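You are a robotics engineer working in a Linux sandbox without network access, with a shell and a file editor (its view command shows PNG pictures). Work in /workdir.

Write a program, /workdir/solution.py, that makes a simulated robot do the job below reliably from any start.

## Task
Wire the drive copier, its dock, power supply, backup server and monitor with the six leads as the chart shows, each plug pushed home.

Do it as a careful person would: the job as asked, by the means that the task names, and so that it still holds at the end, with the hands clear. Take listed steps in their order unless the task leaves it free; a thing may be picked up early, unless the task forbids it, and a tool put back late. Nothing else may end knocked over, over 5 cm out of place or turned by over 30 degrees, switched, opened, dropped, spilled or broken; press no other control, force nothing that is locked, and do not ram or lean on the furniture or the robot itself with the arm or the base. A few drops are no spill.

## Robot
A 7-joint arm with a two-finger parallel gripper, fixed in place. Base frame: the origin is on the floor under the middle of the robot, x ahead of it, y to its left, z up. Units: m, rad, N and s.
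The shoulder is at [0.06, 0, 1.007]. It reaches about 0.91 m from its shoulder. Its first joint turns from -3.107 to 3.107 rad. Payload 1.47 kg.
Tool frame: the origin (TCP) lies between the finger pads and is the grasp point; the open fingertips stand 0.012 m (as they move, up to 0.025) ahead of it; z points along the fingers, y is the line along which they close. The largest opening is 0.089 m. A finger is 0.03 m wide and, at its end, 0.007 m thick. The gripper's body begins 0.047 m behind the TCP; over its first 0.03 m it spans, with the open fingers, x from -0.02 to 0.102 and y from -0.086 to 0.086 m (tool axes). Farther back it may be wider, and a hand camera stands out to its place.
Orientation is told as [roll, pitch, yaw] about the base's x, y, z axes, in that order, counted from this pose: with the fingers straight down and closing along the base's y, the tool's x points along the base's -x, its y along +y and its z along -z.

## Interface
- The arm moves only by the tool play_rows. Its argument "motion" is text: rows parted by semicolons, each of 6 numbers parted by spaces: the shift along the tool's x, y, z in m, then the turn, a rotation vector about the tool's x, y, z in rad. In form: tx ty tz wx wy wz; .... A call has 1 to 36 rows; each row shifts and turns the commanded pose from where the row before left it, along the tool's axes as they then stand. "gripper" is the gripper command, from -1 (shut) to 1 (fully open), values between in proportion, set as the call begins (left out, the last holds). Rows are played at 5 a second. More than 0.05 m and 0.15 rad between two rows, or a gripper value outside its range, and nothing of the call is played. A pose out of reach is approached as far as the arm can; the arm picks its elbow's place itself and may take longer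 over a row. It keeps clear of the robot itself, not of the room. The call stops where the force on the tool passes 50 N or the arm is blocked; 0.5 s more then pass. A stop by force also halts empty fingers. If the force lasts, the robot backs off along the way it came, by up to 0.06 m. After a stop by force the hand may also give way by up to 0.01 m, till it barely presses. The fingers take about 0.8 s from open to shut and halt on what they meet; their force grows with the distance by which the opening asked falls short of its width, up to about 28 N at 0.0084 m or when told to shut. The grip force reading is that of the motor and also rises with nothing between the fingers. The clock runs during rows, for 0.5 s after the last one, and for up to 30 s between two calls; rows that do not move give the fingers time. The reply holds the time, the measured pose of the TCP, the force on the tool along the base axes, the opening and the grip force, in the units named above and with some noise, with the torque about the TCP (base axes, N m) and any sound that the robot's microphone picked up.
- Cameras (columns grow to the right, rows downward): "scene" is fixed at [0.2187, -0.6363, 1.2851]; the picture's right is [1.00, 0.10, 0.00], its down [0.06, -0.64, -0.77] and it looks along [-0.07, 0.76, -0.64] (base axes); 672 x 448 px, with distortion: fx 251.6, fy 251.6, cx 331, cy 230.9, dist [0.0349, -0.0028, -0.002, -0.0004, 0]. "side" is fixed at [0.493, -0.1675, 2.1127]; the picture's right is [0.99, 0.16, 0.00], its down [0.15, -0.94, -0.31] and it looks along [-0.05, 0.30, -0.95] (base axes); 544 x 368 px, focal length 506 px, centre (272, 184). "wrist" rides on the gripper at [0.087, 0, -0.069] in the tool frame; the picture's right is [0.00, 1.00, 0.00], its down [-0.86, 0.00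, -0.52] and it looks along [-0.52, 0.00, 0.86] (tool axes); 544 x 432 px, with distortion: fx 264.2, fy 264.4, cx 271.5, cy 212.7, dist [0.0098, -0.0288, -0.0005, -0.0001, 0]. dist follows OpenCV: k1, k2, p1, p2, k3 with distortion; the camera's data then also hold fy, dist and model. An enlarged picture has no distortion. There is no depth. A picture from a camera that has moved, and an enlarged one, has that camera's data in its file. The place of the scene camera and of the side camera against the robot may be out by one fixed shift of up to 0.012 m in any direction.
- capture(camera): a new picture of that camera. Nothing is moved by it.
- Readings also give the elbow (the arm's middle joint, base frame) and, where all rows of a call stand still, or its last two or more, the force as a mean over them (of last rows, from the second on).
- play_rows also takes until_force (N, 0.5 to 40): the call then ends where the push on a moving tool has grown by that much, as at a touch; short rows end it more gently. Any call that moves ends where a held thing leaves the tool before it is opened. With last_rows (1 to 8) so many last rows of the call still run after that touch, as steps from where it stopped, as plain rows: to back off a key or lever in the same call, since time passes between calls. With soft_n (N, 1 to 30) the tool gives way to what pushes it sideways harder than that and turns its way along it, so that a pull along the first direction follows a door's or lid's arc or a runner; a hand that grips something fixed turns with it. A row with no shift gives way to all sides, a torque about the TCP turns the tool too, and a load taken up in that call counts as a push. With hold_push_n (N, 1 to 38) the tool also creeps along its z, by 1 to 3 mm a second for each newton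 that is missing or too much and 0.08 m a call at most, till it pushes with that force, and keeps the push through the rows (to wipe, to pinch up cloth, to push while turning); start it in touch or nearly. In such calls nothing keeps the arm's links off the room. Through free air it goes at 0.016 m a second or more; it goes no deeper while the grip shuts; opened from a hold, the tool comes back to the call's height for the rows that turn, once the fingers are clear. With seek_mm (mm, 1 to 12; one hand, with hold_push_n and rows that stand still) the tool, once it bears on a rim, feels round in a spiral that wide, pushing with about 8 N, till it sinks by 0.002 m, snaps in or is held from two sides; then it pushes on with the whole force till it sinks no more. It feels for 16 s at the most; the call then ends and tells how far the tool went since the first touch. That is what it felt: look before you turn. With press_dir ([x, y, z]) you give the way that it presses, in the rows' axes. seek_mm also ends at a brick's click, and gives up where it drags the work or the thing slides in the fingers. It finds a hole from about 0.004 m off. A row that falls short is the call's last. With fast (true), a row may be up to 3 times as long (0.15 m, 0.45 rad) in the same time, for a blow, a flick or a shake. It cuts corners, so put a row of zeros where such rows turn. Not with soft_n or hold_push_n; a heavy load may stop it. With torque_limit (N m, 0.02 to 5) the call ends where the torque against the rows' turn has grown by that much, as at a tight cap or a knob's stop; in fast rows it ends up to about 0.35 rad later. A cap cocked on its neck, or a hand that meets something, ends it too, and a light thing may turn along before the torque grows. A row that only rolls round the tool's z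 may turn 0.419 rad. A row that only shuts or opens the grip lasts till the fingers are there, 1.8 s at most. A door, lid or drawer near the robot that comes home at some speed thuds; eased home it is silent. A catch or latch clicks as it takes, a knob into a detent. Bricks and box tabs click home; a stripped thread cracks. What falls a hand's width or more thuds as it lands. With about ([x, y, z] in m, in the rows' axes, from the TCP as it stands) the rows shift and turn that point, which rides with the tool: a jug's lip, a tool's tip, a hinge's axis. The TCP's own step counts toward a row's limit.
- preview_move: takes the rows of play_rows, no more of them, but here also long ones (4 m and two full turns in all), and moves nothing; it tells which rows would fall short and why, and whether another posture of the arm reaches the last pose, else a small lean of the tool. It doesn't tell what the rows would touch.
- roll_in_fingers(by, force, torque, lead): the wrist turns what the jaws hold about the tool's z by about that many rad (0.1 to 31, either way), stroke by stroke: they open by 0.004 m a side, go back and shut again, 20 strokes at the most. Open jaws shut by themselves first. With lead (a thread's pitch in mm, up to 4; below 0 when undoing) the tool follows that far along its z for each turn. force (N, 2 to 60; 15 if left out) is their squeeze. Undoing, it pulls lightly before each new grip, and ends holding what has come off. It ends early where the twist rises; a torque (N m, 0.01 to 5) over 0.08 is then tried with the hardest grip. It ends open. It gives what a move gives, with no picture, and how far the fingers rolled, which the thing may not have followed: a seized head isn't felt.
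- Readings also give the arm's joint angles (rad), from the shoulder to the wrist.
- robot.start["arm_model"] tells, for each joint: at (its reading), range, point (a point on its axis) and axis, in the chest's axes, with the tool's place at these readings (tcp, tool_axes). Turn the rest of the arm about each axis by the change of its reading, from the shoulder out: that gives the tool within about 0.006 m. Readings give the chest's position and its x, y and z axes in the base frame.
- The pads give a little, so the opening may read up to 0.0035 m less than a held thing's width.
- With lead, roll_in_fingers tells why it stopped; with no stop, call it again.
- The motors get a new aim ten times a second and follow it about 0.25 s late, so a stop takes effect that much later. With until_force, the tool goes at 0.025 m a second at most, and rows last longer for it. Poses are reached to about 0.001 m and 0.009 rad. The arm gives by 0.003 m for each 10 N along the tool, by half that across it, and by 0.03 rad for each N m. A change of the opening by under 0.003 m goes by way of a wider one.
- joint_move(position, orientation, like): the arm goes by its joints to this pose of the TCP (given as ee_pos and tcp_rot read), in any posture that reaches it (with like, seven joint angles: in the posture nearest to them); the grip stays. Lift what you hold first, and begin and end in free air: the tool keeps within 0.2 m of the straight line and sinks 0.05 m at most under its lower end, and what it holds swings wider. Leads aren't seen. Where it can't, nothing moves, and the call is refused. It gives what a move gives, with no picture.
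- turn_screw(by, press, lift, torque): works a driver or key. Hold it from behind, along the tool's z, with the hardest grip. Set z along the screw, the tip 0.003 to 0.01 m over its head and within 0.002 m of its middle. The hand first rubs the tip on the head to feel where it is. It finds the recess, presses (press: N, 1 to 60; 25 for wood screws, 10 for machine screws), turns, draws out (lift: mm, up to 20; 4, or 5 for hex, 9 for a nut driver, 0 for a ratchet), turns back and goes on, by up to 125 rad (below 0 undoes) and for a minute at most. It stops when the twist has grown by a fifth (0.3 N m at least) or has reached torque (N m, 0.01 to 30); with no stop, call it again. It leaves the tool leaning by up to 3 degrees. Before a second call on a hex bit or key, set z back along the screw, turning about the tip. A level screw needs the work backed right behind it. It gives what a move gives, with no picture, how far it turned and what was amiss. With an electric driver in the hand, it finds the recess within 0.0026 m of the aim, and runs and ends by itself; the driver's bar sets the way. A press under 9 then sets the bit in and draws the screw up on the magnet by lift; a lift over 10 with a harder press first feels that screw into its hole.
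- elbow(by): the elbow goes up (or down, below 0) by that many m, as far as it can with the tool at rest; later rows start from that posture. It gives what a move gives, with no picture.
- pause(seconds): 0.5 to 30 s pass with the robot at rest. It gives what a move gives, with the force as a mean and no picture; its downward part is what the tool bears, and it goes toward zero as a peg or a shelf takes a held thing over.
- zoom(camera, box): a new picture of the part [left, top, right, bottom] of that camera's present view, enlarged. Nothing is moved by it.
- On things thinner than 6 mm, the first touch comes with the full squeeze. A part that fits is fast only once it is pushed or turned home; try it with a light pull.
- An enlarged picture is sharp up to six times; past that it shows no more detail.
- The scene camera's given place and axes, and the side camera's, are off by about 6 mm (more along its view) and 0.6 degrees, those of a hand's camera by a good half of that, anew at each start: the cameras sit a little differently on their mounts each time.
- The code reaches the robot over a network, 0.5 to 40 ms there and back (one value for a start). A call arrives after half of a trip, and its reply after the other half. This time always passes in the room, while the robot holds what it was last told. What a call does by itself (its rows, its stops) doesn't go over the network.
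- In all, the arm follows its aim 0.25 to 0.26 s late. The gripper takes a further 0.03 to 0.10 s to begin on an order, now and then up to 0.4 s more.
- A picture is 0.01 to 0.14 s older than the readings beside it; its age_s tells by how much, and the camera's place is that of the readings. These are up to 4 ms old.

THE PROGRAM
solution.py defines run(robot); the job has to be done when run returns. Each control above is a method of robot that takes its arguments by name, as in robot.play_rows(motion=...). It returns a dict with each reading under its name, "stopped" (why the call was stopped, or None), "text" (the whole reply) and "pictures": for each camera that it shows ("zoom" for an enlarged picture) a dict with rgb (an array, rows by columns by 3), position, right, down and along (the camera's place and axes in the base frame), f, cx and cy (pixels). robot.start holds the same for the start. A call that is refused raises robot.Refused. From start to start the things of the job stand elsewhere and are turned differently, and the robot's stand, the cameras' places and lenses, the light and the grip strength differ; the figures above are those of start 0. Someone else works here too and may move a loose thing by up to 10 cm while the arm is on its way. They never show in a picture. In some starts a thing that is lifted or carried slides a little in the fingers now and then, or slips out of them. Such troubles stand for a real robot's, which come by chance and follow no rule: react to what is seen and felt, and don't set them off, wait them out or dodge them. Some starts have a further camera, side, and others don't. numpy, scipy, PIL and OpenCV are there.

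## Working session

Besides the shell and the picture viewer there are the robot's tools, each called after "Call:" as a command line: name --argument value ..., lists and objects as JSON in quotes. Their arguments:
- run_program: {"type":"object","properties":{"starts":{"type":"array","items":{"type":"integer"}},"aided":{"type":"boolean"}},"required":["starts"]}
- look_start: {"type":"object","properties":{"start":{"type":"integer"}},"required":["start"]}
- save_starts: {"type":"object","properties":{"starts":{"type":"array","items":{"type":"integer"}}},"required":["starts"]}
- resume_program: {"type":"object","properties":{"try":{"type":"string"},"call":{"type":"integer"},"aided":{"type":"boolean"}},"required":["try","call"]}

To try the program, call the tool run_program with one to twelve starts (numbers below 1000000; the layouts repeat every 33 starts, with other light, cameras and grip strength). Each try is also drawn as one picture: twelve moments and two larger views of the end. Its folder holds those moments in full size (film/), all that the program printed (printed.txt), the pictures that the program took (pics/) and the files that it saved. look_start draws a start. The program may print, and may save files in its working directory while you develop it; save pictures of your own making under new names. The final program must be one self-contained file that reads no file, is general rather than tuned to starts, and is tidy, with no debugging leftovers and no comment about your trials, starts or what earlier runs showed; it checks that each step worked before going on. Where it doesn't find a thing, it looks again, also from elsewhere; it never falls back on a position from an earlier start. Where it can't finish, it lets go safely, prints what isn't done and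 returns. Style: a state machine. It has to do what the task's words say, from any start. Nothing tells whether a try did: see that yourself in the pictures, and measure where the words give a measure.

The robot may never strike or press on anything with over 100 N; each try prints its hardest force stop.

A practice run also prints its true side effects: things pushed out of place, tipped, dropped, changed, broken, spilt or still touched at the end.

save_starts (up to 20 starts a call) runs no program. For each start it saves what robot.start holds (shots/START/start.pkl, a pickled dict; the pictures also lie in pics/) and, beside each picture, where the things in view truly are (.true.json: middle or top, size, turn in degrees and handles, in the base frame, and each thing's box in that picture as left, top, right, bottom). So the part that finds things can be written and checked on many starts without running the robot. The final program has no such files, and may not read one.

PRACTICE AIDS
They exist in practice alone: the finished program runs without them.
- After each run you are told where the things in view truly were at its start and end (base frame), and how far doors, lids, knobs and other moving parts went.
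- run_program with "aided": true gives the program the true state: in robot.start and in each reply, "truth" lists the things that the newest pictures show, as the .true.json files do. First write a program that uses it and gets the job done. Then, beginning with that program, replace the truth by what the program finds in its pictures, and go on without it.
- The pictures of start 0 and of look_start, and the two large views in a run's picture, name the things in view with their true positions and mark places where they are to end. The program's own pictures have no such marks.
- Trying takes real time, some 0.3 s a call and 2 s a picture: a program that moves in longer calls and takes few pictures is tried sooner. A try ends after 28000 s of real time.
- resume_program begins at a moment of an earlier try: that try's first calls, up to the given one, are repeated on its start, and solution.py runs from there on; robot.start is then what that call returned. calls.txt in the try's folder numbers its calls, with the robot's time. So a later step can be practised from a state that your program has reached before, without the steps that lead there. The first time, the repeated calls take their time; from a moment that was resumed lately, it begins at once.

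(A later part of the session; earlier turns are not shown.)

Call:
run_program --starts '[107,108,109,110,111,112,113,114,115,116,117,118]'

```text
start 107: the program ran to its end; ended at 3076 s after 1964 calls; force stops 1, the hardest at 53 N; side effects: none; picture: runs/020_start107/film.png
truly, at the start (base frame, m): red lead middle [0.386, 0.353, 0.744]; red plug middle [0.22, 0.403, 0.745], turned 64.0 degrees; red plug middle [0.276, 0.458, 0.745], turned 69.0 degrees; green lead middle [0.289, 0.37, 0.742]; green plug middle [0.129, 0.388, 0.745], turned 74.0 degrees; green plug middle [0.141, 0.439, 0.745], turned 76.0 degrees; white lead middle [0.561, 0.19, 0.743]; white plug middle [0.46, 0.198, 0.746], turned 73.0 degrees; white plug middle [0.476, 0.248, 0.746], turned 70.0 degrees; black lead middle [0.433, 0.083, 0.743]; black plug middle [0.336, 0.116, 0.746], turned 57.0 degrees; black plug middle [0.364, 0.159, 0.746], turned 57.0 degrees; yellow lead middle [0.727, 0.005, 0.743]; yellow plug middle [0.619, 0.049, 0.746], turned 60.0 degrees; yellow plug middle [0.644, 0.094, 0.746], turned 60.0 degrees; purple lead middle [0.684, -0.06, 0.743]
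truly, at the end (base frame, m): red lead middle [0.318, 0.176, 0.689]; red plug middle [0.522, 0.275, 0.774], turned 135.0 degrees; red plug middle [0.239, 0.151, 0.46], turned -151.0 degrees; green lead middle [0.297, 0.331, 0.75]; green plug middle [0.289, 0.508, 0.774], turned -45.0 degrees; green plug middle [0.228, 0.258, 0.749], turned 33.0 degrees; white lead middle [0.303, 0.448, 0.776]; white plug middle [0.386, 0.411, 0.774], turned -46.0 degrees; white plug middle [0.324, 0.473, 0.774], turned -16.0 degrees; black lead middle [0.39, 0.271, 0.758]; black plug middle [0.425, 0.372, 0.774], turned -45.0 degrees; black plug middle [0.487, 0.31, 0.773], turned -43.0 degrees; yellow lead middle [0.548, 0.078, 0.764]; yellow plug middle [0.659, 0.006, 0.747], turned 106.0 degrees; yellow plug middle [0.594, 0.204, 0.774], turned -42.0 degrees; purple lead middle [0.628, 0.003, 0.756]
Not done: the red lead is not in the dock's OLD socket.
Not done: the green lead is not in the copier's TARGET socket.
Not done: the yellow lead is not in the server's NETWORK socket.
9 F.. 2rL 3rC 4rC 5wC 6rT 7rT 8rT 9rT 10rx 11rx. 13wC. 15rT 16rBx.. 19yL 20yC 21r? 22rC 23r? 24gBx 25yC 26yBx 27gx 28rC 29yC 30yC 31yx 32yC. 34yC 35yL 36yx 37yT 38yx 39yT 40yx 41yT 42r? 43gC 44rC 45gx 46gT. 48gT 49gx 50gT 51gT 52gT 53gT 54gT 55gT 56gT 57rx 58rT. 60rS? 61rSC 62rSC 63rSC V

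start 108: the program ran to its end; ended at 866 s after 541 calls; force stops 0; side effects: none; picture: runs/020_start108/film.png
truly, at the start (base frame, m): red lead middle [0.304, 0.406, 0.742]; red plug middle [0.218, 0.543, 0.745], turned 23.0 degrees; red plug middle [0.266, 0.564, 0.745], turned 23.0 degrees; green lead middle [0.273, 0.468, 0.746]; green plug middle [0.126, 0.533, 0.745], turned 55.0 degrees; green plug middle [0.156, 0.575, 0.745], turned 55.0 degrees; white lead middle [0.605, 0.154, 0.743]; white plug middle [0.543, 0.191, 0.746], turned 78.0 degrees; white plug middle [0.554, 0.242, 0.746], turned 78.0 degrees; black lead middle [0.511, 0.215, 0.743]; black plug middle [0.467, 0.259, 0.746], turned 75.0 degrees; black plug middle [0.48, 0.309, 0.746], turned 75.0 degrees; yellow lead middle [0.712, 0.027, 0.743]; yellow plug middle [0.642, 0.124, 0.746], turned 23.0 degrees; yellow plug middle [0.69, 0.144, 0.746], turned 23.0 degrees; purple lead middle [0.685, -0.126, 0.743]
truly, at the end (base frame, m): red lead middle [0.347, 0.374, 0.754]; red plug middle [0.289, 0.578, 0.773], turned -44.0 degrees; red plug middle [0.557, 0.31, 0.774], turned -46.0 degrees; green lead middle [0.393, 0.387, 0.753]; green plug middle [0.592, 0.275, 0.774], turned -47.0 degrees; green plug middle [0.324, 0.544, 0.774], turned -45.0 degrees; white lead middle [0.328, 0.424, 0.764]; white plug middle [0.36, 0.508, 0.774], turned 135.0 degrees; white plug middle [0.421, 0.445, 0.774], turned -44.0 degrees; black lead middle [0.44, 0.393, 0.762]; black plug middle [0.46, 0.408, 0.775], turned -45.0 degrees; black plug middle [0.522, 0.346, 0.774], turned -45.0 degrees; yellow lead middle [0.611, 0.104, 0.757]; yellow plug middle [0.63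, 0.241, 0.774], turned -45.0 degrees; yellow plug middle [0.743, 0.128, 0.774], turned -45.0 degrees; purple lead middle [0.668, 0.039, 0.755]
12 F 0wL.... 5bL....... 13gT. V

start 109: the program ran to its end; ended at 1511 s after 878 calls; force stops 0; side effects: none; picture: runs/020_start109/film.png
truly, at the start (base frame, m): red lead middle [0.441, -0.051, 0.742]; red plug middle [0.415, 0.092, 0.745], turned 24.0 degrees; red plug middle [0.463, 0.113, 0.745], turned 24.0 degrees; green lead middle [0.266, -0.1, 0.742]; green plug middle [0.291, 0.06, 0.745], turned -18.0 degrees; green plug middle [0.34, 0.044, 0.745], turned -18.0 degrees; white lead middle [0.39, -0.428, 0.743]; white plug middle [0.425, -0.332, 0.746], turned -34.0 degrees; white plug middle [0.468, -0.361, 0.746], turned -34.0 degrees; black lead middle [0.281, -0.435, 0.743]; black plug middle [0.288, -0.333, 0.746], turned -18.0 degrees; black plug middle [0.337, -0.349, 0.746], turned -18.0 degrees; yellow lead middle [0.479, -0.582, 0.743]; yellow plug middle [0.41, -0.489, 0.747], turned 29.0 degrees; yellow plug middle [0.455, -0.463, 0.746], turned 29.0 degrees; purple lead middle [0.348, -0.636, 0.743]
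truly, at the end (base frame, m): red lead middle [0.416, -0.071, 0.752]; red plug middle [0.513, -0.275, 0.774], turned -91.0 degrees; red plug middle [0.513, 0.105, 0.774], turned -90.0 degrees; green lead middle [0.389, -0.136, 0.753]; green plug middle [0.513, 0.055, 0.773], turned -90.0 degrees; green plug middle [0.514, -0.325, 0.774], turned -90.0 degrees; white lead middle [0.464, -0.003, 0.761]; white plug middle [0.514, 0.004, 0.774], turned -115.0 degrees; white plug middle [0.512, -0.082, 0.774], turned -91.0 degrees; black lead middle [0.417, -0.184, 0.758]; black plug middle [0.514, -0.137, 0.774], turned -89.0 degrees; black plug middle [0.514, -0.224, 0.774], turned -91.0 degrees; yellow lead middle [0.422, -0.459, 0.758]; yellow plug middle [0.516, -0.535, 0.774], turned -90.0 degrees; yellow plug middle [0.515, -0.375, 0.774], turned -89.0 degrees; purple lead middle [0.399, -0.546, 0.756]
12 F 0rL... 4wBx 5wL 6wC 7wC 8wkpBx 9wppppBx... 13px 14px.. 17yL 18yx 19yT.. 22pC 23pL.. V

start 110: the program ran to its end; ended at 995 s after 591 calls; force stops 2, the hardest at 50 N; side effects: none; picture: runs/020_start110/film.png
truly, at the start (base frame, m): red lead middle [0.268, 0.361, 0.743]; red plug middle [0.149, 0.47, 0.745], turned 39.0 degrees; red plug middle [0.19, 0.503, 0.745], turned 38.0 degrees; green lead middle [0.175, 0.456, 0.742]; green plug middle [0.065, 0.574, 0.745], turned 34.0 degrees; green plug middle [0.108, 0.603, 0.745], turned 33.0 degrees; white lead middle [0.417, 0.195, 0.743]; white plug middle [0.373, 0.288, 0.746], turned 11.0 degrees; white plug middle [0.424, 0.298, 0.746], turned 11.0 degrees; black lead middle [0.429, 0.11, 0.748]; black plug middle [0.329, 0.13, 0.746], turned 65.0 degrees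; black plug middle [0.351, 0.177, 0.746], turned 65.0 degrees; yellow lead middle [0.683, 0.034, 0.743]; yellow plug middle [0.578, 0.09, 0.746], turned 49.0 degrees; yellow plug middle [0.612, 0.13, 0.746], turned 49.0 degrees; purple lead middle [0.57, -0.02, 0.743]
truly, at the end (base frame, m): red lead middle [0.241, 0.402, 0.753]; red plug middle [0.183, 0.614, 0.774], turned -45.0 degrees; red plug middle [0.451, 0.345, 0.774], turned -45.0 degrees; green lead middle [0.271, 0.37, 0.755]; green plug middle [0.218, 0.578, 0.772], turned -45.0 degrees; green plug middle [0.487, 0.31, 0.774], turned -45.0 degrees; white lead middle [0.227, 0.517, 0.759]; white plug middle [0.253, 0.543, 0.775], turned -46.0 degrees; white plug middle [0.315, 0.481, 0.773], turned -47.0 degrees; black lead middle [0.32, 0.341, 0.757]; black plug middle [0.354, 0.443, 0.774], turned -45.0 degrees; black plug middle [0.416, 0.381, 0.774], turned -45.0 degrees; yellow lead middle [0.506, 0.139, 0.757]; yellow plug middle [0.524, 0.276, 0.774], turned -45.0 degrees; yellow plug middle [0.637, 0.163, 0.774], turned -45.0 degrees; purple lead middle [0.562, 0.074, 0.755]
12 F 0pC.. 3rC.. 6rkpBx. 8rC...... 15gkp+ V

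start 111: the program ran to its end; ended at 1034 s after 648 calls; force stops 0; side effects: none; picture: runs/020_start111/film.png
truly, at the start (base frame, m): red lead middle [0.434, 0.36, 0.742]; red plug middle [0.303, 0.456, 0.745], turned 45.0 degrees; red plug middle [0.34, 0.492, 0.745], turned 45.0 degrees; green lead middle [0.343, 0.26, 0.742]; green plug middle [0.215, 0.329, 0.745], turned 75.0 degrees; green plug middle [0.228, 0.379, 0.745], turned 75.0 degrees; white lead middle [0.566, 0.222, 0.743]; white plug middle [0.472, 0.264, 0.746], turned 52.0 degrees; white plug middle [0.504, 0.305, 0.746], turned 52.0 degrees; black lead middle [0.599, -0.04, 0.743]; black plug middle [0.525, 0.01, 0.746], turned 17.0 degrees; black plug middle [0.575, 0.025, 0.746], turned 17.0 degrees; yellow lead middle [0.775, -0.059, 0.743]; yellow plug middle [0.693, 0.027, 0.746], turned 34.0 degrees; yellow plug middle [0.737, 0.055, 0.746], turned 30.0 degrees; purple lead middle [0.745, -0.173, 0.743]
truly, at the end (base frame, m): red lead middle [0.444, 0.298, 0.757]; red plug middle [0.36, 0.508, 0.774], turned -45.0 degrees; red plug middle [0.628, 0.239, 0.774], turned -44.0 degrees; green lead middle [0.438, 0.256, 0.752]; green plug middle [0.395, 0.473, 0.773], turned -45.0 degrees; green plug middle [0.664, 0.204, 0.773], turned -45.0 degrees; white lead middle [0.402, 0.332, 0.76]; white plug middle [0.43, 0.438, 0.774], turned -46.0 degrees; white plug middle [0.493, 0.375, 0.774], turned -45.0 degrees; black lead middle [0.531, 0.233, 0.768]; black plug middle [0.531, 0.337, 0.774], turned -45.0 degrees; black plug middle [0.593, 0.275, 0.773], turned -45.0 degrees; yellow lead middle [0.681, 0.034, 0.757]; yellow plug middle [0.701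, 0.17, 0.774], turned -45.0 degrees; yellow plug middle [0.814, 0.057, 0.774], turned -44.0 degrees; purple lead middle [0.734, -0.03, 0.758]
12 F 0rL.. 3wC 4wC.... 9pL... 13yC. V... V

start 112: the program ran to its end; ended at 907 s after 547 calls; force stops 0; side effects: none; picture: runs/020_start112/film.png
truly, at the start (base frame, m): red lead middle [0.302, 0.314, 0.742]; red plug middle [0.2, 0.439, 0.745], turned 30.0 degrees; red plug middle [0.245, 0.466, 0.745], turned 30.0 degrees; green lead middle [0.193, 0.386, 0.742]; green plug middle [0.099, 0.479, 0.745], turned 74.0 degrees; green plug middle [0.113, 0.529, 0.745], turned 74.0 degrees; white lead middle [0.527, 0.192, 0.743]; white plug middle [0.425, 0.186, 0.746], turned 79.0 degrees; white plug middle [0.435, 0.237, 0.746], turned 79.0 degrees; black lead middle [0.359, 0.093, 0.743]; black plug middle [0.286, 0.165, 0.746], turned 31.0 degrees; black plug middle [0.331, 0.191, 0.746], turned 31.0 degrees; yellow lead middle [0.69, 0.068, 0.743]; yellow plug middle [0.578, 0.101, 0.746], turned 66.0 degrees; yellow plug middle [0.598, 0.147, 0.746], turned 67.0 degrees; purple lead middle [0.574, -0.142, 0.742]
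truly, at the end (base frame, m): red lead middle [0.308, 0.365, 0.758]; red plug middle [0.218, 0.579, 0.774], turned -44.0 degrees; red plug middle [0.487, 0.31, 0.774], turned -46.0 degrees; green lead middle [0.297, 0.323, 0.753]; green plug middle [0.253, 0.543, 0.773], turned -45.0 degrees; green plug middle [0.522, 0.275, 0.774], turned -45.0 degrees; white lead middle [0.266, 0.42, 0.761]; white plug middle [0.289, 0.508, 0.774], turned -45.0 degrees; white plug middle [0.351, 0.446, 0.774], turned -45.0 degrees; black lead middle [0.353, 0.308, 0.757]; black plug middle [0.389, 0.408, 0.773], turned -45.0 degrees; black plug middle [0.451, 0.345, 0.773], turned -45.0 degrees; yellow lead middle [0.536, 0.109, 0.757]; yellow plug middle [0.559, 0.241, 0.774], turned -45.0 degrees; yellow plug middle [0.672, 0.128, 0.774], turned -45.0 degrees; purple lead middle [0.598, 0.038, 0.757]
12 F. 1rC....... 9yC 10yC 11yx.... V

start 113: the program ran to its end; ended at 1262 s after 807 calls; force stops 0; side effects: none; picture: runs/020_start113/film.png
truly, at the start (base frame, m): red lead middle [0.268, 0.483, 0.743]; red plug middle [0.126, 0.548, 0.745], turned 66.0 degrees; red plug middle [0.147, 0.595, 0.745], turned 66.0 degrees; green lead middle [0.214, 0.385, 0.742]; green plug middle [0.054, 0.403, 0.745], turned 74.0 degrees; green plug middle [0.068, 0.453, 0.745], turned 74.0 degrees; white lead middle [0.498, 0.112, 0.744]; white plug middle [0.411, 0.166, 0.746], turned 43.0 degrees; white plug middle [0.45, 0.203, 0.746], turned 43.0 degrees; black lead middle [0.409, 0.158, 0.743]; black plug middle [0.328, 0.221, 0.746], turned 38.0 degrees; black plug middle [0.369, 0.253, 0.746], turned 38.0 degrees; yellow lead middle [0.654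, 0.035, 0.744]; yellow plug middle [0.578, 0.1, 0.746], turned 61.0 degrees; yellow plug middle [0.603, 0.146, 0.746], turned 61.0 degrees; purple lead middle [0.724, -0.092, 0.743]
truly, at the end (base frame, m): red lead middle [0.311, 0.398, 0.766]; red plug middle [0.487, 0.31, 0.774], turned -45.0 degrees; red plug middle [0.218, 0.579, 0.774], turned -45.0 degrees; green lead middle [0.326, 0.371, 0.773]; green plug middle [0.253, 0.543, 0.773], turned -45.0 degrees; green plug middle [0.519, 0.275, 0.775], turned 128.0 degrees; white lead middle [0.289, 0.419, 0.761]; white plug middle [0.289, 0.508, 0.774], turned -45.0 degrees; white plug middle [0.351, 0.446, 0.774], turned -45.0 degrees; black lead middle [0.355, 0.306, 0.757]; black plug middle [0.389, 0.408, 0.773], turned -45.0 degrees; black plug middle [0.452, 0.346, 0.774], turned -45.0 degrees; yellow lead middle [0.53, 0.12, 0.754]; yellow plug middle [0.559, 0.241, 0.774], turned -45.0 degrees; yellow plug middle [0.672, 0.127, 0.774], turned -45.0 degrees; purple lead middle [0.599, 0.037, 0.756]
12 F.. 2rC. 4rx 5rC 6rBx..... 12yL.. 15gT 16gT 17gx 18gT 19gT 20gkp+. V

start 114: the program ran to its end; ended at 1043 s after 651 calls; force stops 0; side effects: none; picture: runs/020_start114/film.png
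truly, at the start (base frame, m): red lead middle [0.475, -0.168, 0.742]; red plug middle [0.438, -0.01, 0.745], turned 4.0 degrees; red plug middle [0.49, -0.007, 0.745], turned 4.0 degrees; green lead middle [0.351, -0.11, 0.742]; green plug middle [0.304, 0.045, 0.745], turned 8.0 degrees; green plug middle [0.355, 0.052, 0.745], turned 8.0 degrees; white lead middle [0.407, -0.434, 0.743]; white plug middle [0.371, -0.338, 0.746], turned 6.0 degrees; white plug middle [0.422, -0.333, 0.746], turned 6.0 degrees; black lead middle [0.28, -0.399, 0.743]; black plug middle [0.275, -0.297, 0.746], turned -11.0 degrees; black plug middle [0.326, -0.307, 0.746], turned -11.0 degrees; yellow lead middle [0.47, -0.66, 0.743]; yellow plug middle [0.411, -0.566, 0.746], turned 33.0 degrees; yellow plug middle [0.455, -0.538, 0.746], turned 33.0 degrees; purple lead middle [0.34, -0.696, 0.743]
truly, at the end (base frame, m): red lead middle [0.418, -0.108, 0.758]; red plug middle [0.513, 0.105, 0.774], turned -90.0 degrees; red plug middle [0.514, -0.275, 0.774], turned -90.0 degrees; green lead middle [0.42, -0.147, 0.763]; green plug middle [0.513, 0.055, 0.774], turned -89.0 degrees; green plug middle [0.514, -0.325, 0.774], turned -90.0 degrees; white lead middle [0.436, -0.044, 0.756]; white plug middle [0.514, 0.005, 0.773], turned -90.0 degrees; white plug middle [0.514, -0.083, 0.774], turned -90.0 degrees; black lead middle [0.416, -0.182, 0.77]; black plug middle [0.514, -0.137, 0.774], turned -90.0 degrees; black plug middle [0.514, -0.225, 0.774], turned -90.0 degrees; yellow lead middle [0.469, -0.498, 0.773]; yellow plug middle [0.516, -0.535, 0.774], turned -89.0 degrees; yellow plug middle [0.514, -0.377, 0.775], turned -84.0 degrees; purple lead middle [0.41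, -0.562, 0.757]
12 F 0rC 1rL.... 6pL.... 11yL 12yx. 14yBx 15yC 16yC... V

start 115: the program ran to its end; ended at 1185 s after 701 calls; force stops 1, the hardest at 50 N; side effects: none; picture: runs/020_start115/film.png
truly, at the start (base frame, m): red lead middle [0.358, 0.43, 0.742]; red plug middle [0.243, 0.501, 0.745], turned 83.0 degrees; red plug middle [0.249, 0.553, 0.745], turned 83.0 degrees; green lead middle [0.162, 0.461, 0.742]; green plug middle [0.092, 0.607, 0.745], turned 16.0 degrees; green plug middle [0.142, 0.621, 0.745], turned 16.0 degrees; white lead middle [0.539, 0.257, 0.743]; white plug middle [0.44, 0.28, 0.746], turned 62.0 degrees; white plug middle [0.464, 0.326, 0.746], turned 62.0 degrees; black lead middle [0.474, 0.164, 0.743]; black plug middle [0.378, 0.2, 0.746], turned 55.0 degrees; black plug middle [0.408, 0.242, 0.746], turned 55.0 degrees; yellow lead middle [0.695, 0.113, 0.743]; yellow plug middle [0.586, 0.154, 0.746], turned 62.0 degrees; yellow plug middle [0.61, 0.2, 0.746], turned 62.0 degrees; purple lead middle [0.604, -0.073, 0.743]
truly, at the end (base frame, m): red lead middle [0.298, 0.475, 0.756]; red plug middle [0.487, 0.381, 0.774], turned -45.0 degrees; red plug middle [0.218, 0.649, 0.774], turned -44.0 degrees; green lead middle [0.298, 0.394, 0.752]; green plug middle [0.253, 0.614, 0.773], turned -45.0 degrees; green plug middle [0.522, 0.346, 0.774], turned -45.0 degrees; white lead middle [0.256, 0.513, 0.765]; white plug middle [0.289, 0.579, 0.774], turned -46.0 degrees; white plug middle [0.351, 0.517, 0.774], turned -45.0 degrees; black lead middle [0.356, 0.375, 0.757]; black plug middle [0.389, 0.478, 0.774], turned -45.0 degrees; black plug middle [0.451, 0.416, 0.773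], turned -45.0 degrees; yellow lead middle [0.536, 0.185, 0.757]; yellow plug middle [0.559, 0.311, 0.774], turned -45.0 degrees; yellow plug middle [0.672, 0.198, 0.773], turned -45.0 degrees; purple lead middle [0.606, 0.101, 0.756]
12 F 0rL. 2rkpBx....... 10yL 11yC 12yC 13yC 14yBx.. 17yL.. V

start 116: the program ran to its end; ended at 811 s after 504 calls; force stops 1, the hardest at 50 N; side effects: none; picture: runs/020_start116/film.png
truly, at the start (base frame, m): red lead middle [0.3, 0.388, 0.742]; red plug middle [0.18, 0.501, 0.745], turned 10.0 degrees; red plug middle [0.231, 0.511, 0.745], turned 10.0 degrees; green lead middle [0.287, 0.309, 0.742]; green plug middle [0.149, 0.394, 0.745], turned 49.0 degrees; green plug middle [0.183, 0.434, 0.745], turned 49.0 degrees; white lead middle [0.558, 0.098, 0.743]; white plug middle [0.521, 0.194, 0.746], turned 7.0 degrees; white plug middle [0.573, 0.2, 0.746], turned 7.0 degrees; black lead middle [0.416, 0.095, 0.743]; black plug middle [0.366, 0.185, 0.746], turned 15.0 degrees; black plug middle [0.417, 0.198, 0.746], turned 15.0 degrees; yellow lead middle [0.706, 0.009, 0.743]; yellow plug middle [0.615, 0.087, 0.746], turned 36.0 degrees; yellow plug middle [0.657, 0.118, 0.746], turned 36.0 degrees; purple lead middle [0.683, -0.105, 0.743]
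truly, at the end (base frame, m): red lead middle [0.368, 0.411, 0.756]; red plug middle [0.253, 0.614, 0.774], turned -45.0 degrees; red plug middle [0.522, 0.345, 0.773], turned -45.0 degrees; green lead middle [0.335, 0.357, 0.753]; green plug middle [0.289, 0.579, 0.773], turned -45.0 degrees; green plug middle [0.558, 0.31, 0.774], turned -45.0 degrees; white lead middle [0.285, 0.477, 0.766]; white plug middle [0.324, 0.543, 0.773], turned 135.0 degrees; white plug middle [0.386, 0.481, 0.774], turned -46.0 degrees; black lead middle [0.389, 0.342, 0.757]; black plug middle [0.425, 0.443, 0.773], turned -45.0 degrees; black plug middle [0.487, 0.381, 0.773], turned -45.0 degrees; yellow lead middle [0.576, 0.14, 0.757]; yellow plug middle [0.594, 0.276, 0.774], turned -45.0 degrees; yellow plug middle [0.708, 0.163, 0.774], turned -45.0 degrees; purple lead middle [0.638, 0.072, 0.754]
12 F........ V..... V

start 117: the program ran to its end; ended at 881 s after 534 calls; force stops 0; side effects: none; picture: runs/020_start117/film.png
truly, at the start (base frame, m): red lead middle [0.343, 0.287, 0.745]; red plug middle [0.244, 0.404, 0.745], turned 43.0 degrees; red plug middle [0.277, 0.44, 0.745], turned 24.0 degrees; green lead middle [0.287, 0.227, 0.742]; green plug middle [0.171, 0.341, 0.745], turned 37.0 degrees; green plug middle [0.213, 0.369, 0.745], turned 31.0 degrees; white lead middle [0.534, 0.188, 0.743]; white plug middle [0.432, 0.197, 0.746], turned 71.0 degrees; white plug middle [0.449, 0.246, 0.746], turned 71.0 degrees; black lead middle [0.566, 0.061, 0.743]; black plug middle [0.476, 0.11, 0.746], turned 47.0 degrees; black plug middle [0.512, 0.148, 0.746], turned 47.0 degrees; yellow lead middle [0.711, -0.086, 0.743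]; yellow plug middle [0.665, 0.024, 0.746], turned 10.0 degrees; yellow plug middle [0.716, 0.033, 0.746], turned 10.0 degrees; purple lead middle [0.65, -0.184, 0.743]
truly, at the end (base frame, m): red lead middle [0.325, 0.319, 0.754]; red plug middle [0.254, 0.543, 0.774], turned -44.0 degrees; red plug middle [0.522, 0.275, 0.773], turned -45.0 degrees; green lead middle [0.339, 0.281, 0.751]; green plug middle [0.289, 0.508, 0.773], turned -45.0 degrees; green plug middle [0.557, 0.239, 0.773], turned -45.0 degrees; white lead middle [0.314, 0.361, 0.757]; white plug middle [0.324, 0.473, 0.775], turned -45.0 degrees; white plug middle [0.387, 0.41, 0.774], turned -42.0 degrees; black lead middle [0.417, 0.259, 0.757]; black plug middle [0.425, 0.372, 0.774], turned -43.0 degrees; black plug middle [0.487, 0.31, 0.774], turned -45.0 degrees; yellow lead middle [0.576, 0.069, 0.756]; yellow plug middle [0.594, 0.205, 0.773], turned -45.0 degrees; yellow plug middle [0.708, 0.092, 0.774], turned -45.0 degrees; purple lead middle [0.633, 0.003, 0.755]
12 F........ 8wC 9wC. 11wC... V

start 118: the program ran to its end; ended at 1761 s after 1003 calls; force stops 0; side effects: none; picture: runs/020_start118/film.png
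truly, at the start (base frame, m): red lead middle [0.38, 0.472, 0.742]; red plug middle [0.229, 0.531, 0.745], turned 59.0 degrees; red plug middle [0.255, 0.575, 0.745], turned 60.0 degrees; green lead middle [0.169, 0.394, 0.74]; green plug middle [0.09, 0.535, 0.745], turned 20.0 degrees; green plug middle [0.139, 0.553, 0.745], turned 20.0 degrees; white lead middle [0.55, 0.188, 0.763]; white plug middle [0.507, 0.244, 0.746], turned 16.0 degrees; white plug middle [0.557, 0.258, 0.746], turned 16.0 degrees; black lead middle [0.484, 0.25, 0.743]; black plug middle [0.432, 0.312, 0.746], turned 52.0 degrees; black plug middle [0.464, 0.353, 0.746], turned 52.0 degrees; yellow lead middle [0.696, 0.071, 0.743]; yellow plug middle [0.624, 0.167, 0.746], turned 24.0 degrees; yellow plug middle [0.672, 0.188, 0.746], turned 24.0 degrees; purple lead middle [0.653, -0.027, 0.743]
truly, at the end (base frame, m): red lead middle [0.369, 0.41, 0.758]; red plug middle [0.29, 0.647, 0.774], turned -37.0 degrees; red plug middle [0.525, 0.248, 0.751], turned 16.0 degrees; green lead middle [0.372, 0.386, 0.757]; green plug middle [0.325, 0.612, 0.774], turned -39.0 degrees; green plug middle [0.592, 0.346, 0.773], turned -47.0 degrees; white lead middle [0.33, 0.501, 0.774]; white plug middle [0.359, 0.577, 0.774], turned -52.0 degrees; white plug middle [0.422, 0.517, 0.774], turned -46.0 degrees; black lead middle [0.411, 0.423, 0.758]; black plug middle [0.459, 0.478, 0.774], turned -46.0 degrees; black plug middle [0.521, 0.416, 0.774], turned -46.0 degrees; yellow lead middle [0.612, 0.174, 0.758]; yellow plug middle [0.63, 0.311, 0.774], turned -45.0 degrees; yellow plug middle [0.743, 0.198, 0.774], turned -45.0 degrees; purple lead middle [0.667, 0.11, 0.756]
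Not done: the red lead is not in the copier's SOURCE socket.
11 F. 1wkp+. 3bC. 5rBx 6rC 7rpkpBx... 11yC. 13rC 14rC 15rx 16rkpppkpBx.. 19rx. 21r? 22rC 23r? 24rC 25rT 26rT 27rT 28rT 29rT V
```

```bash
cd /workdir && ls runs | tail -12 && ls runs/020_start107 && grep STORY runs/020_*/dev.txt && grep -n "gaps" runs/020_start11[348]/dev.txt
```

```text
020_start107
020_start108
020_start109
020_start110
020_start111
020_start112
020_start113
020_start114
020_start115
020_start116
020_start117
020_start118
calls.txt
dev.txt
film
film.png
log.pkl
pics
printed.txt
solution.py
runs/020_start107/dev.txt:STORY 9 F 0pp+ 1pp+ 2rL 3rC 4rC 5wC 6rT 7rT 8rT 9rT 10rx 11rx 12wp+ 13wC 14wp+ 15rT 16rBx 17bp+ 18bp+ 19yL 20yC 21r? 22rC 23r? 24gBx 25yC 26yBx 27gx 28rC 29yC 30yC 31yx 32yC 33yp+ 34yC 35yL 36yx 37yT 38yx 39yT 40yx 41yT 42r? 43gC 44rC 45gx 46gT 47gp+ 48gT 49gx 50gT 51gT 52gT 53gT 54gT 55gT 56gT 57rx 58rT 59rp+ 60rS? 61rSC 62rSC 63rSC V
runs/020_start108/dev.txt:STORY 12 F 0wL 1wp+ 2wp+ 3pp+ 4pp+ 5bL 6bp+ 7bp+ 8rp+ 9rp+ 10yp+ 11yp+ 12gp+ 13gT 14gp+ V
runs/020_start109/dev.txt:STORY 12 F 0rL 1rp+ 2rp+ 3wp+ 4wBx 5wL 6wC 7wC 8wkpBx 9wppppBx 10wp+ 11bp+ 12bp+ 13px 14px 15gp+ 16gp+ 17yL 18yx 19yT 20yp+ 21yp+ 22pC 23pL 24pp+ 25pp+ V
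runs/020_start110/dev.txt:STORY 12 F 0pC 1pp+ 2pp+ 3rC 4wp+ 5wp+ 6rkpBx 7rp+ 8rC 9rp+ 10bp+ 11bp+ 12yp+ 13yp+ 14gp+ 15gkp+ V
runs/020_start111/dev.txt:STORY 12 F 0rL 1rp+ 2rp+ 3wC 4wC 5wp+ 6wp+ 7bp+ 8bp+ 9pL 10pp+ 11pp+ 12yp+ 13yC 14yp+ V 16pp+ 17gp+ 18gp+ V
runs/020_start112/dev.txt:STORY 12 F 0rp+ 1rC 2rp+ 3wp+ 4wp+ 5pp+ 6pp+ 7bp+ 8bp+ 9yC 10yC 11yx 12gp+ 13gp+ 14yp+ 15yp+ V
runs/020_start113/dev.txt:STORY 12 F 0wp+ 1wp+ 2rC 3rp+ 4rx 5rC 6rBx 7rp+ 8pp+ 9pp+ 10bp+ 11bp+ 12yL 13yp+ 14yp+ 15gT 16gT 17gx 18gT 19gT 20gkp+ 21gp+ V
runs/020_start114/dev.txt:STORY 12 F 0rC 1rL 2rp+ 3rp+ 4wp+ 5wp+ 6pL 7pp+ 8pp+ 9bp+ 10bp+ 11yL 12yx 13yp+ 14yBx 15yC 16yC 17yp+ 18gp+ 19gp+ V
runs/020_start115/dev.txt:STORY 12 F 0rL 1rp+ 2rkpBx 3rp+ 4wp+ 5wp+ 6pp+ 7pp+ 8bp+ 9bp+ 10yL 11yC 12yC 13yC 14yBx 15gp+ 16gp+ 17yL 18yp+ 19yp+ V
runs/020_start116/dev.txt:STORY 12 F 0rp+ 1rp+ 2wp+ 3wp+ 4pp+ 5pp+ 6bp+ 7bp+ V 9pp+ 10yp+ 11yp+ 12gp+ 13gp+ V
runs/020_start117/dev.txt:STORY 12 F 0pp+ 1pp+ 2bp+ 3bp+ 4yp+ 5yp+ 6rp+ 7rp+ 8wC 9wC 10wp+ 11wC 12wp+ 13gp+ 14gp+ V
runs/020_start118/dev.txt:STORY 11 F 0wp+ 1wkp+ 2bp+ 3bC 4bp+ 5rBx 6rC 7rpkpBx 8pp+ 9pp+ 10yp+ 11yC 12yp+ 13rC 14rC 15rx 16rkpppkpBx 17gp+ 18gp+ 19rx 20rp+ 21r? 22rC 23r? 24rC 25rT 26rT 27rT 28rT 29rT V
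runs/020_start113/dev.txt:955:   #734 zoom look<gaps_at<_g<verify pic 151
runs/020_start113/dev.txt:956:   #735 zoom look<gaps_at<_g<verify pic 152
runs/020_start113/dev.txt:957:   #736 zoom look<gaps_at<_g<verify pic 153
runs/020_start113/dev.txt:958:  = gaps dock OLD -0.0 NEW 0.3 POWER -0.1
runs/020_start113/dev.txt:960:   #739 zoom look<gaps_at<_g<verify pic 154
runs/020_start113/dev.txt:961:   #740 zoom look<gaps_at<_g<verify pic 155
runs/020_start113/dev.txt:962:  = gaps supply DOCK 0.4 COPIER 1.1
runs/020_start113/dev.txt:964:   #743 zoom look<gaps_at<_g<verify pic 156
runs/020_start113/dev.txt:965:   #744 zoom look<gaps_at<_g<verify pic 157
runs/020_start113/dev.txt:966:   #745 zoom look<gaps_at<_g<verify pic 158
runs/020_start113/dev.txt:967:   #746 zoom look<gaps_at<_g<verify pic 159
runs/020_start113/dev.txt:968:   #747 zoom look<gaps_at<_g<verify pic 160
runs/020_start113/dev.txt:969:  = gaps copier POWER 0.1 SOURCE 0.1 TARGET 1.7 NETWORK 0.1 SCREEN 0.1
runs/020_start113/dev.txt:971:   #750 zoom look<gaps_at<_g<verify pic 161
runs/020_start113/dev.txt:972:  = gaps server NETWORK 0.4
runs/020_start113/dev.txt:974:   #753 zoom look<gaps_at<_g<verify pic 162
runs/020_start113/dev.txt:975:  = gaps monitor SCREEN 0.2
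runs/020_start114/dev.txt:779:   #631 zoom look<gaps_at<_g<verify pic 143
runs/020_start114/dev.txt:780:   #632 zoom look<gaps_at<_g<verify pic 144
runs/020_start114/dev.txt:781:   #633 zoom look<gaps_at<_g<verify pic 145
runs/020_start114/dev.txt:782:  = gaps dock OLD 0.1 NEW 0.3 POWER 0.1
runs/020_start114/dev.txt:784:   #636 zoom look<gaps_at<_g<verify pic 146
runs/020_start114/dev.txt:785:   #637 zoom look<gaps_at<_g<verify pic 147
runs/020_start114/dev.txt:786:  = gaps supply DOCK -0.3 COPIER 0.2
runs/020_start114/dev.txt:788:   #640 zoom look<gaps_at<_g<verify pic 148
runs/020_start114/dev.txt:789:   #641 zoom look<gaps_at<_g<verify pic 149
runs/020_start114/dev.txt:790:   #642 zoom look<gaps_at<_g<verify pic 150
runs/020_start114/dev.txt:791:   #643 zoom look<gaps_at<_g<verify pic 151
runs/020_start114/dev.txt:792:   #644 zoom look<gaps_at<_g<verify pic 152
runs/020_start114/dev.txt:793:  = gaps copier POWER -0.1 SOURCE -0.2 TARGET -0.1 NETWORK 1.6 SCREEN -0.3
runs/020_start114/dev.txt:795:   #647 zoom look<gaps_at<_g<verify pic 153
runs/020_start114/dev.txt:796:  = gaps server NETWORK -0.1
runs/020_start114/dev.txt:798:   #650 zoom look<gaps_at<_g<verify pic 154
runs/020_start114/dev.txt:799:  = gaps monitor SCREEN 0.4
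runs/020_start118/dev.txt:1207:   #979 zoom look<gaps_at<_g<verify pic 212
runs/020_start118/dev.txt:1208:   #980 zoom look<gaps_at<_g<verify pic 213
runs/020_start118/dev.txt:1209:   #981 zoom look<gaps_at<_g<verify pic 214
runs/020_start118/dev.txt:1210:  = gaps dock OLD 1.6 NEW 1.1 POWER 2.3
runs/020_start118/dev.txt:1212:   #984 zoom look<gaps_at<_g<verify pic 215
runs/020_start118/dev.txt:1213:   #985 zoom look<gaps_at<_g<verify pic 216
runs/020_start118/dev.txt:1214:  = gaps supply DOCK 0.4 COPIER 1.4
runs/020_start118/dev.txt:1216:   #988 zoom look<gaps_at<_g<verify pic 217
runs/020_start118/dev.txt:1217:   #989 zoom look<gaps_at<_g<verify pic 218
runs/020_start118/dev.txt:1218:   #990 zoom look<gaps_at<_g<verify pic 219
runs/020_start118/dev.txt:1219:   #991 zoom look<gaps_at<_g<verify pic 220
runs/020_start118/dev.txt:1220:  = gaps copier POWER 1.5 TARGET 1.0 NETWORK 0.5 SCREEN 0.5
runs/020_start118/dev.txt:1222:   #994 zoom look<gaps_at<_g<verify pic 221
runs/020_start118/dev.txt:1223:  = gaps server NETWORK 0.8
runs/020_start118/dev.txt:1225:   #997 zoom look<gaps_at<_g<verify pic 222
runs/020_start118/dev.txt:1226:  = gaps monitor SCREEN 0.6
```

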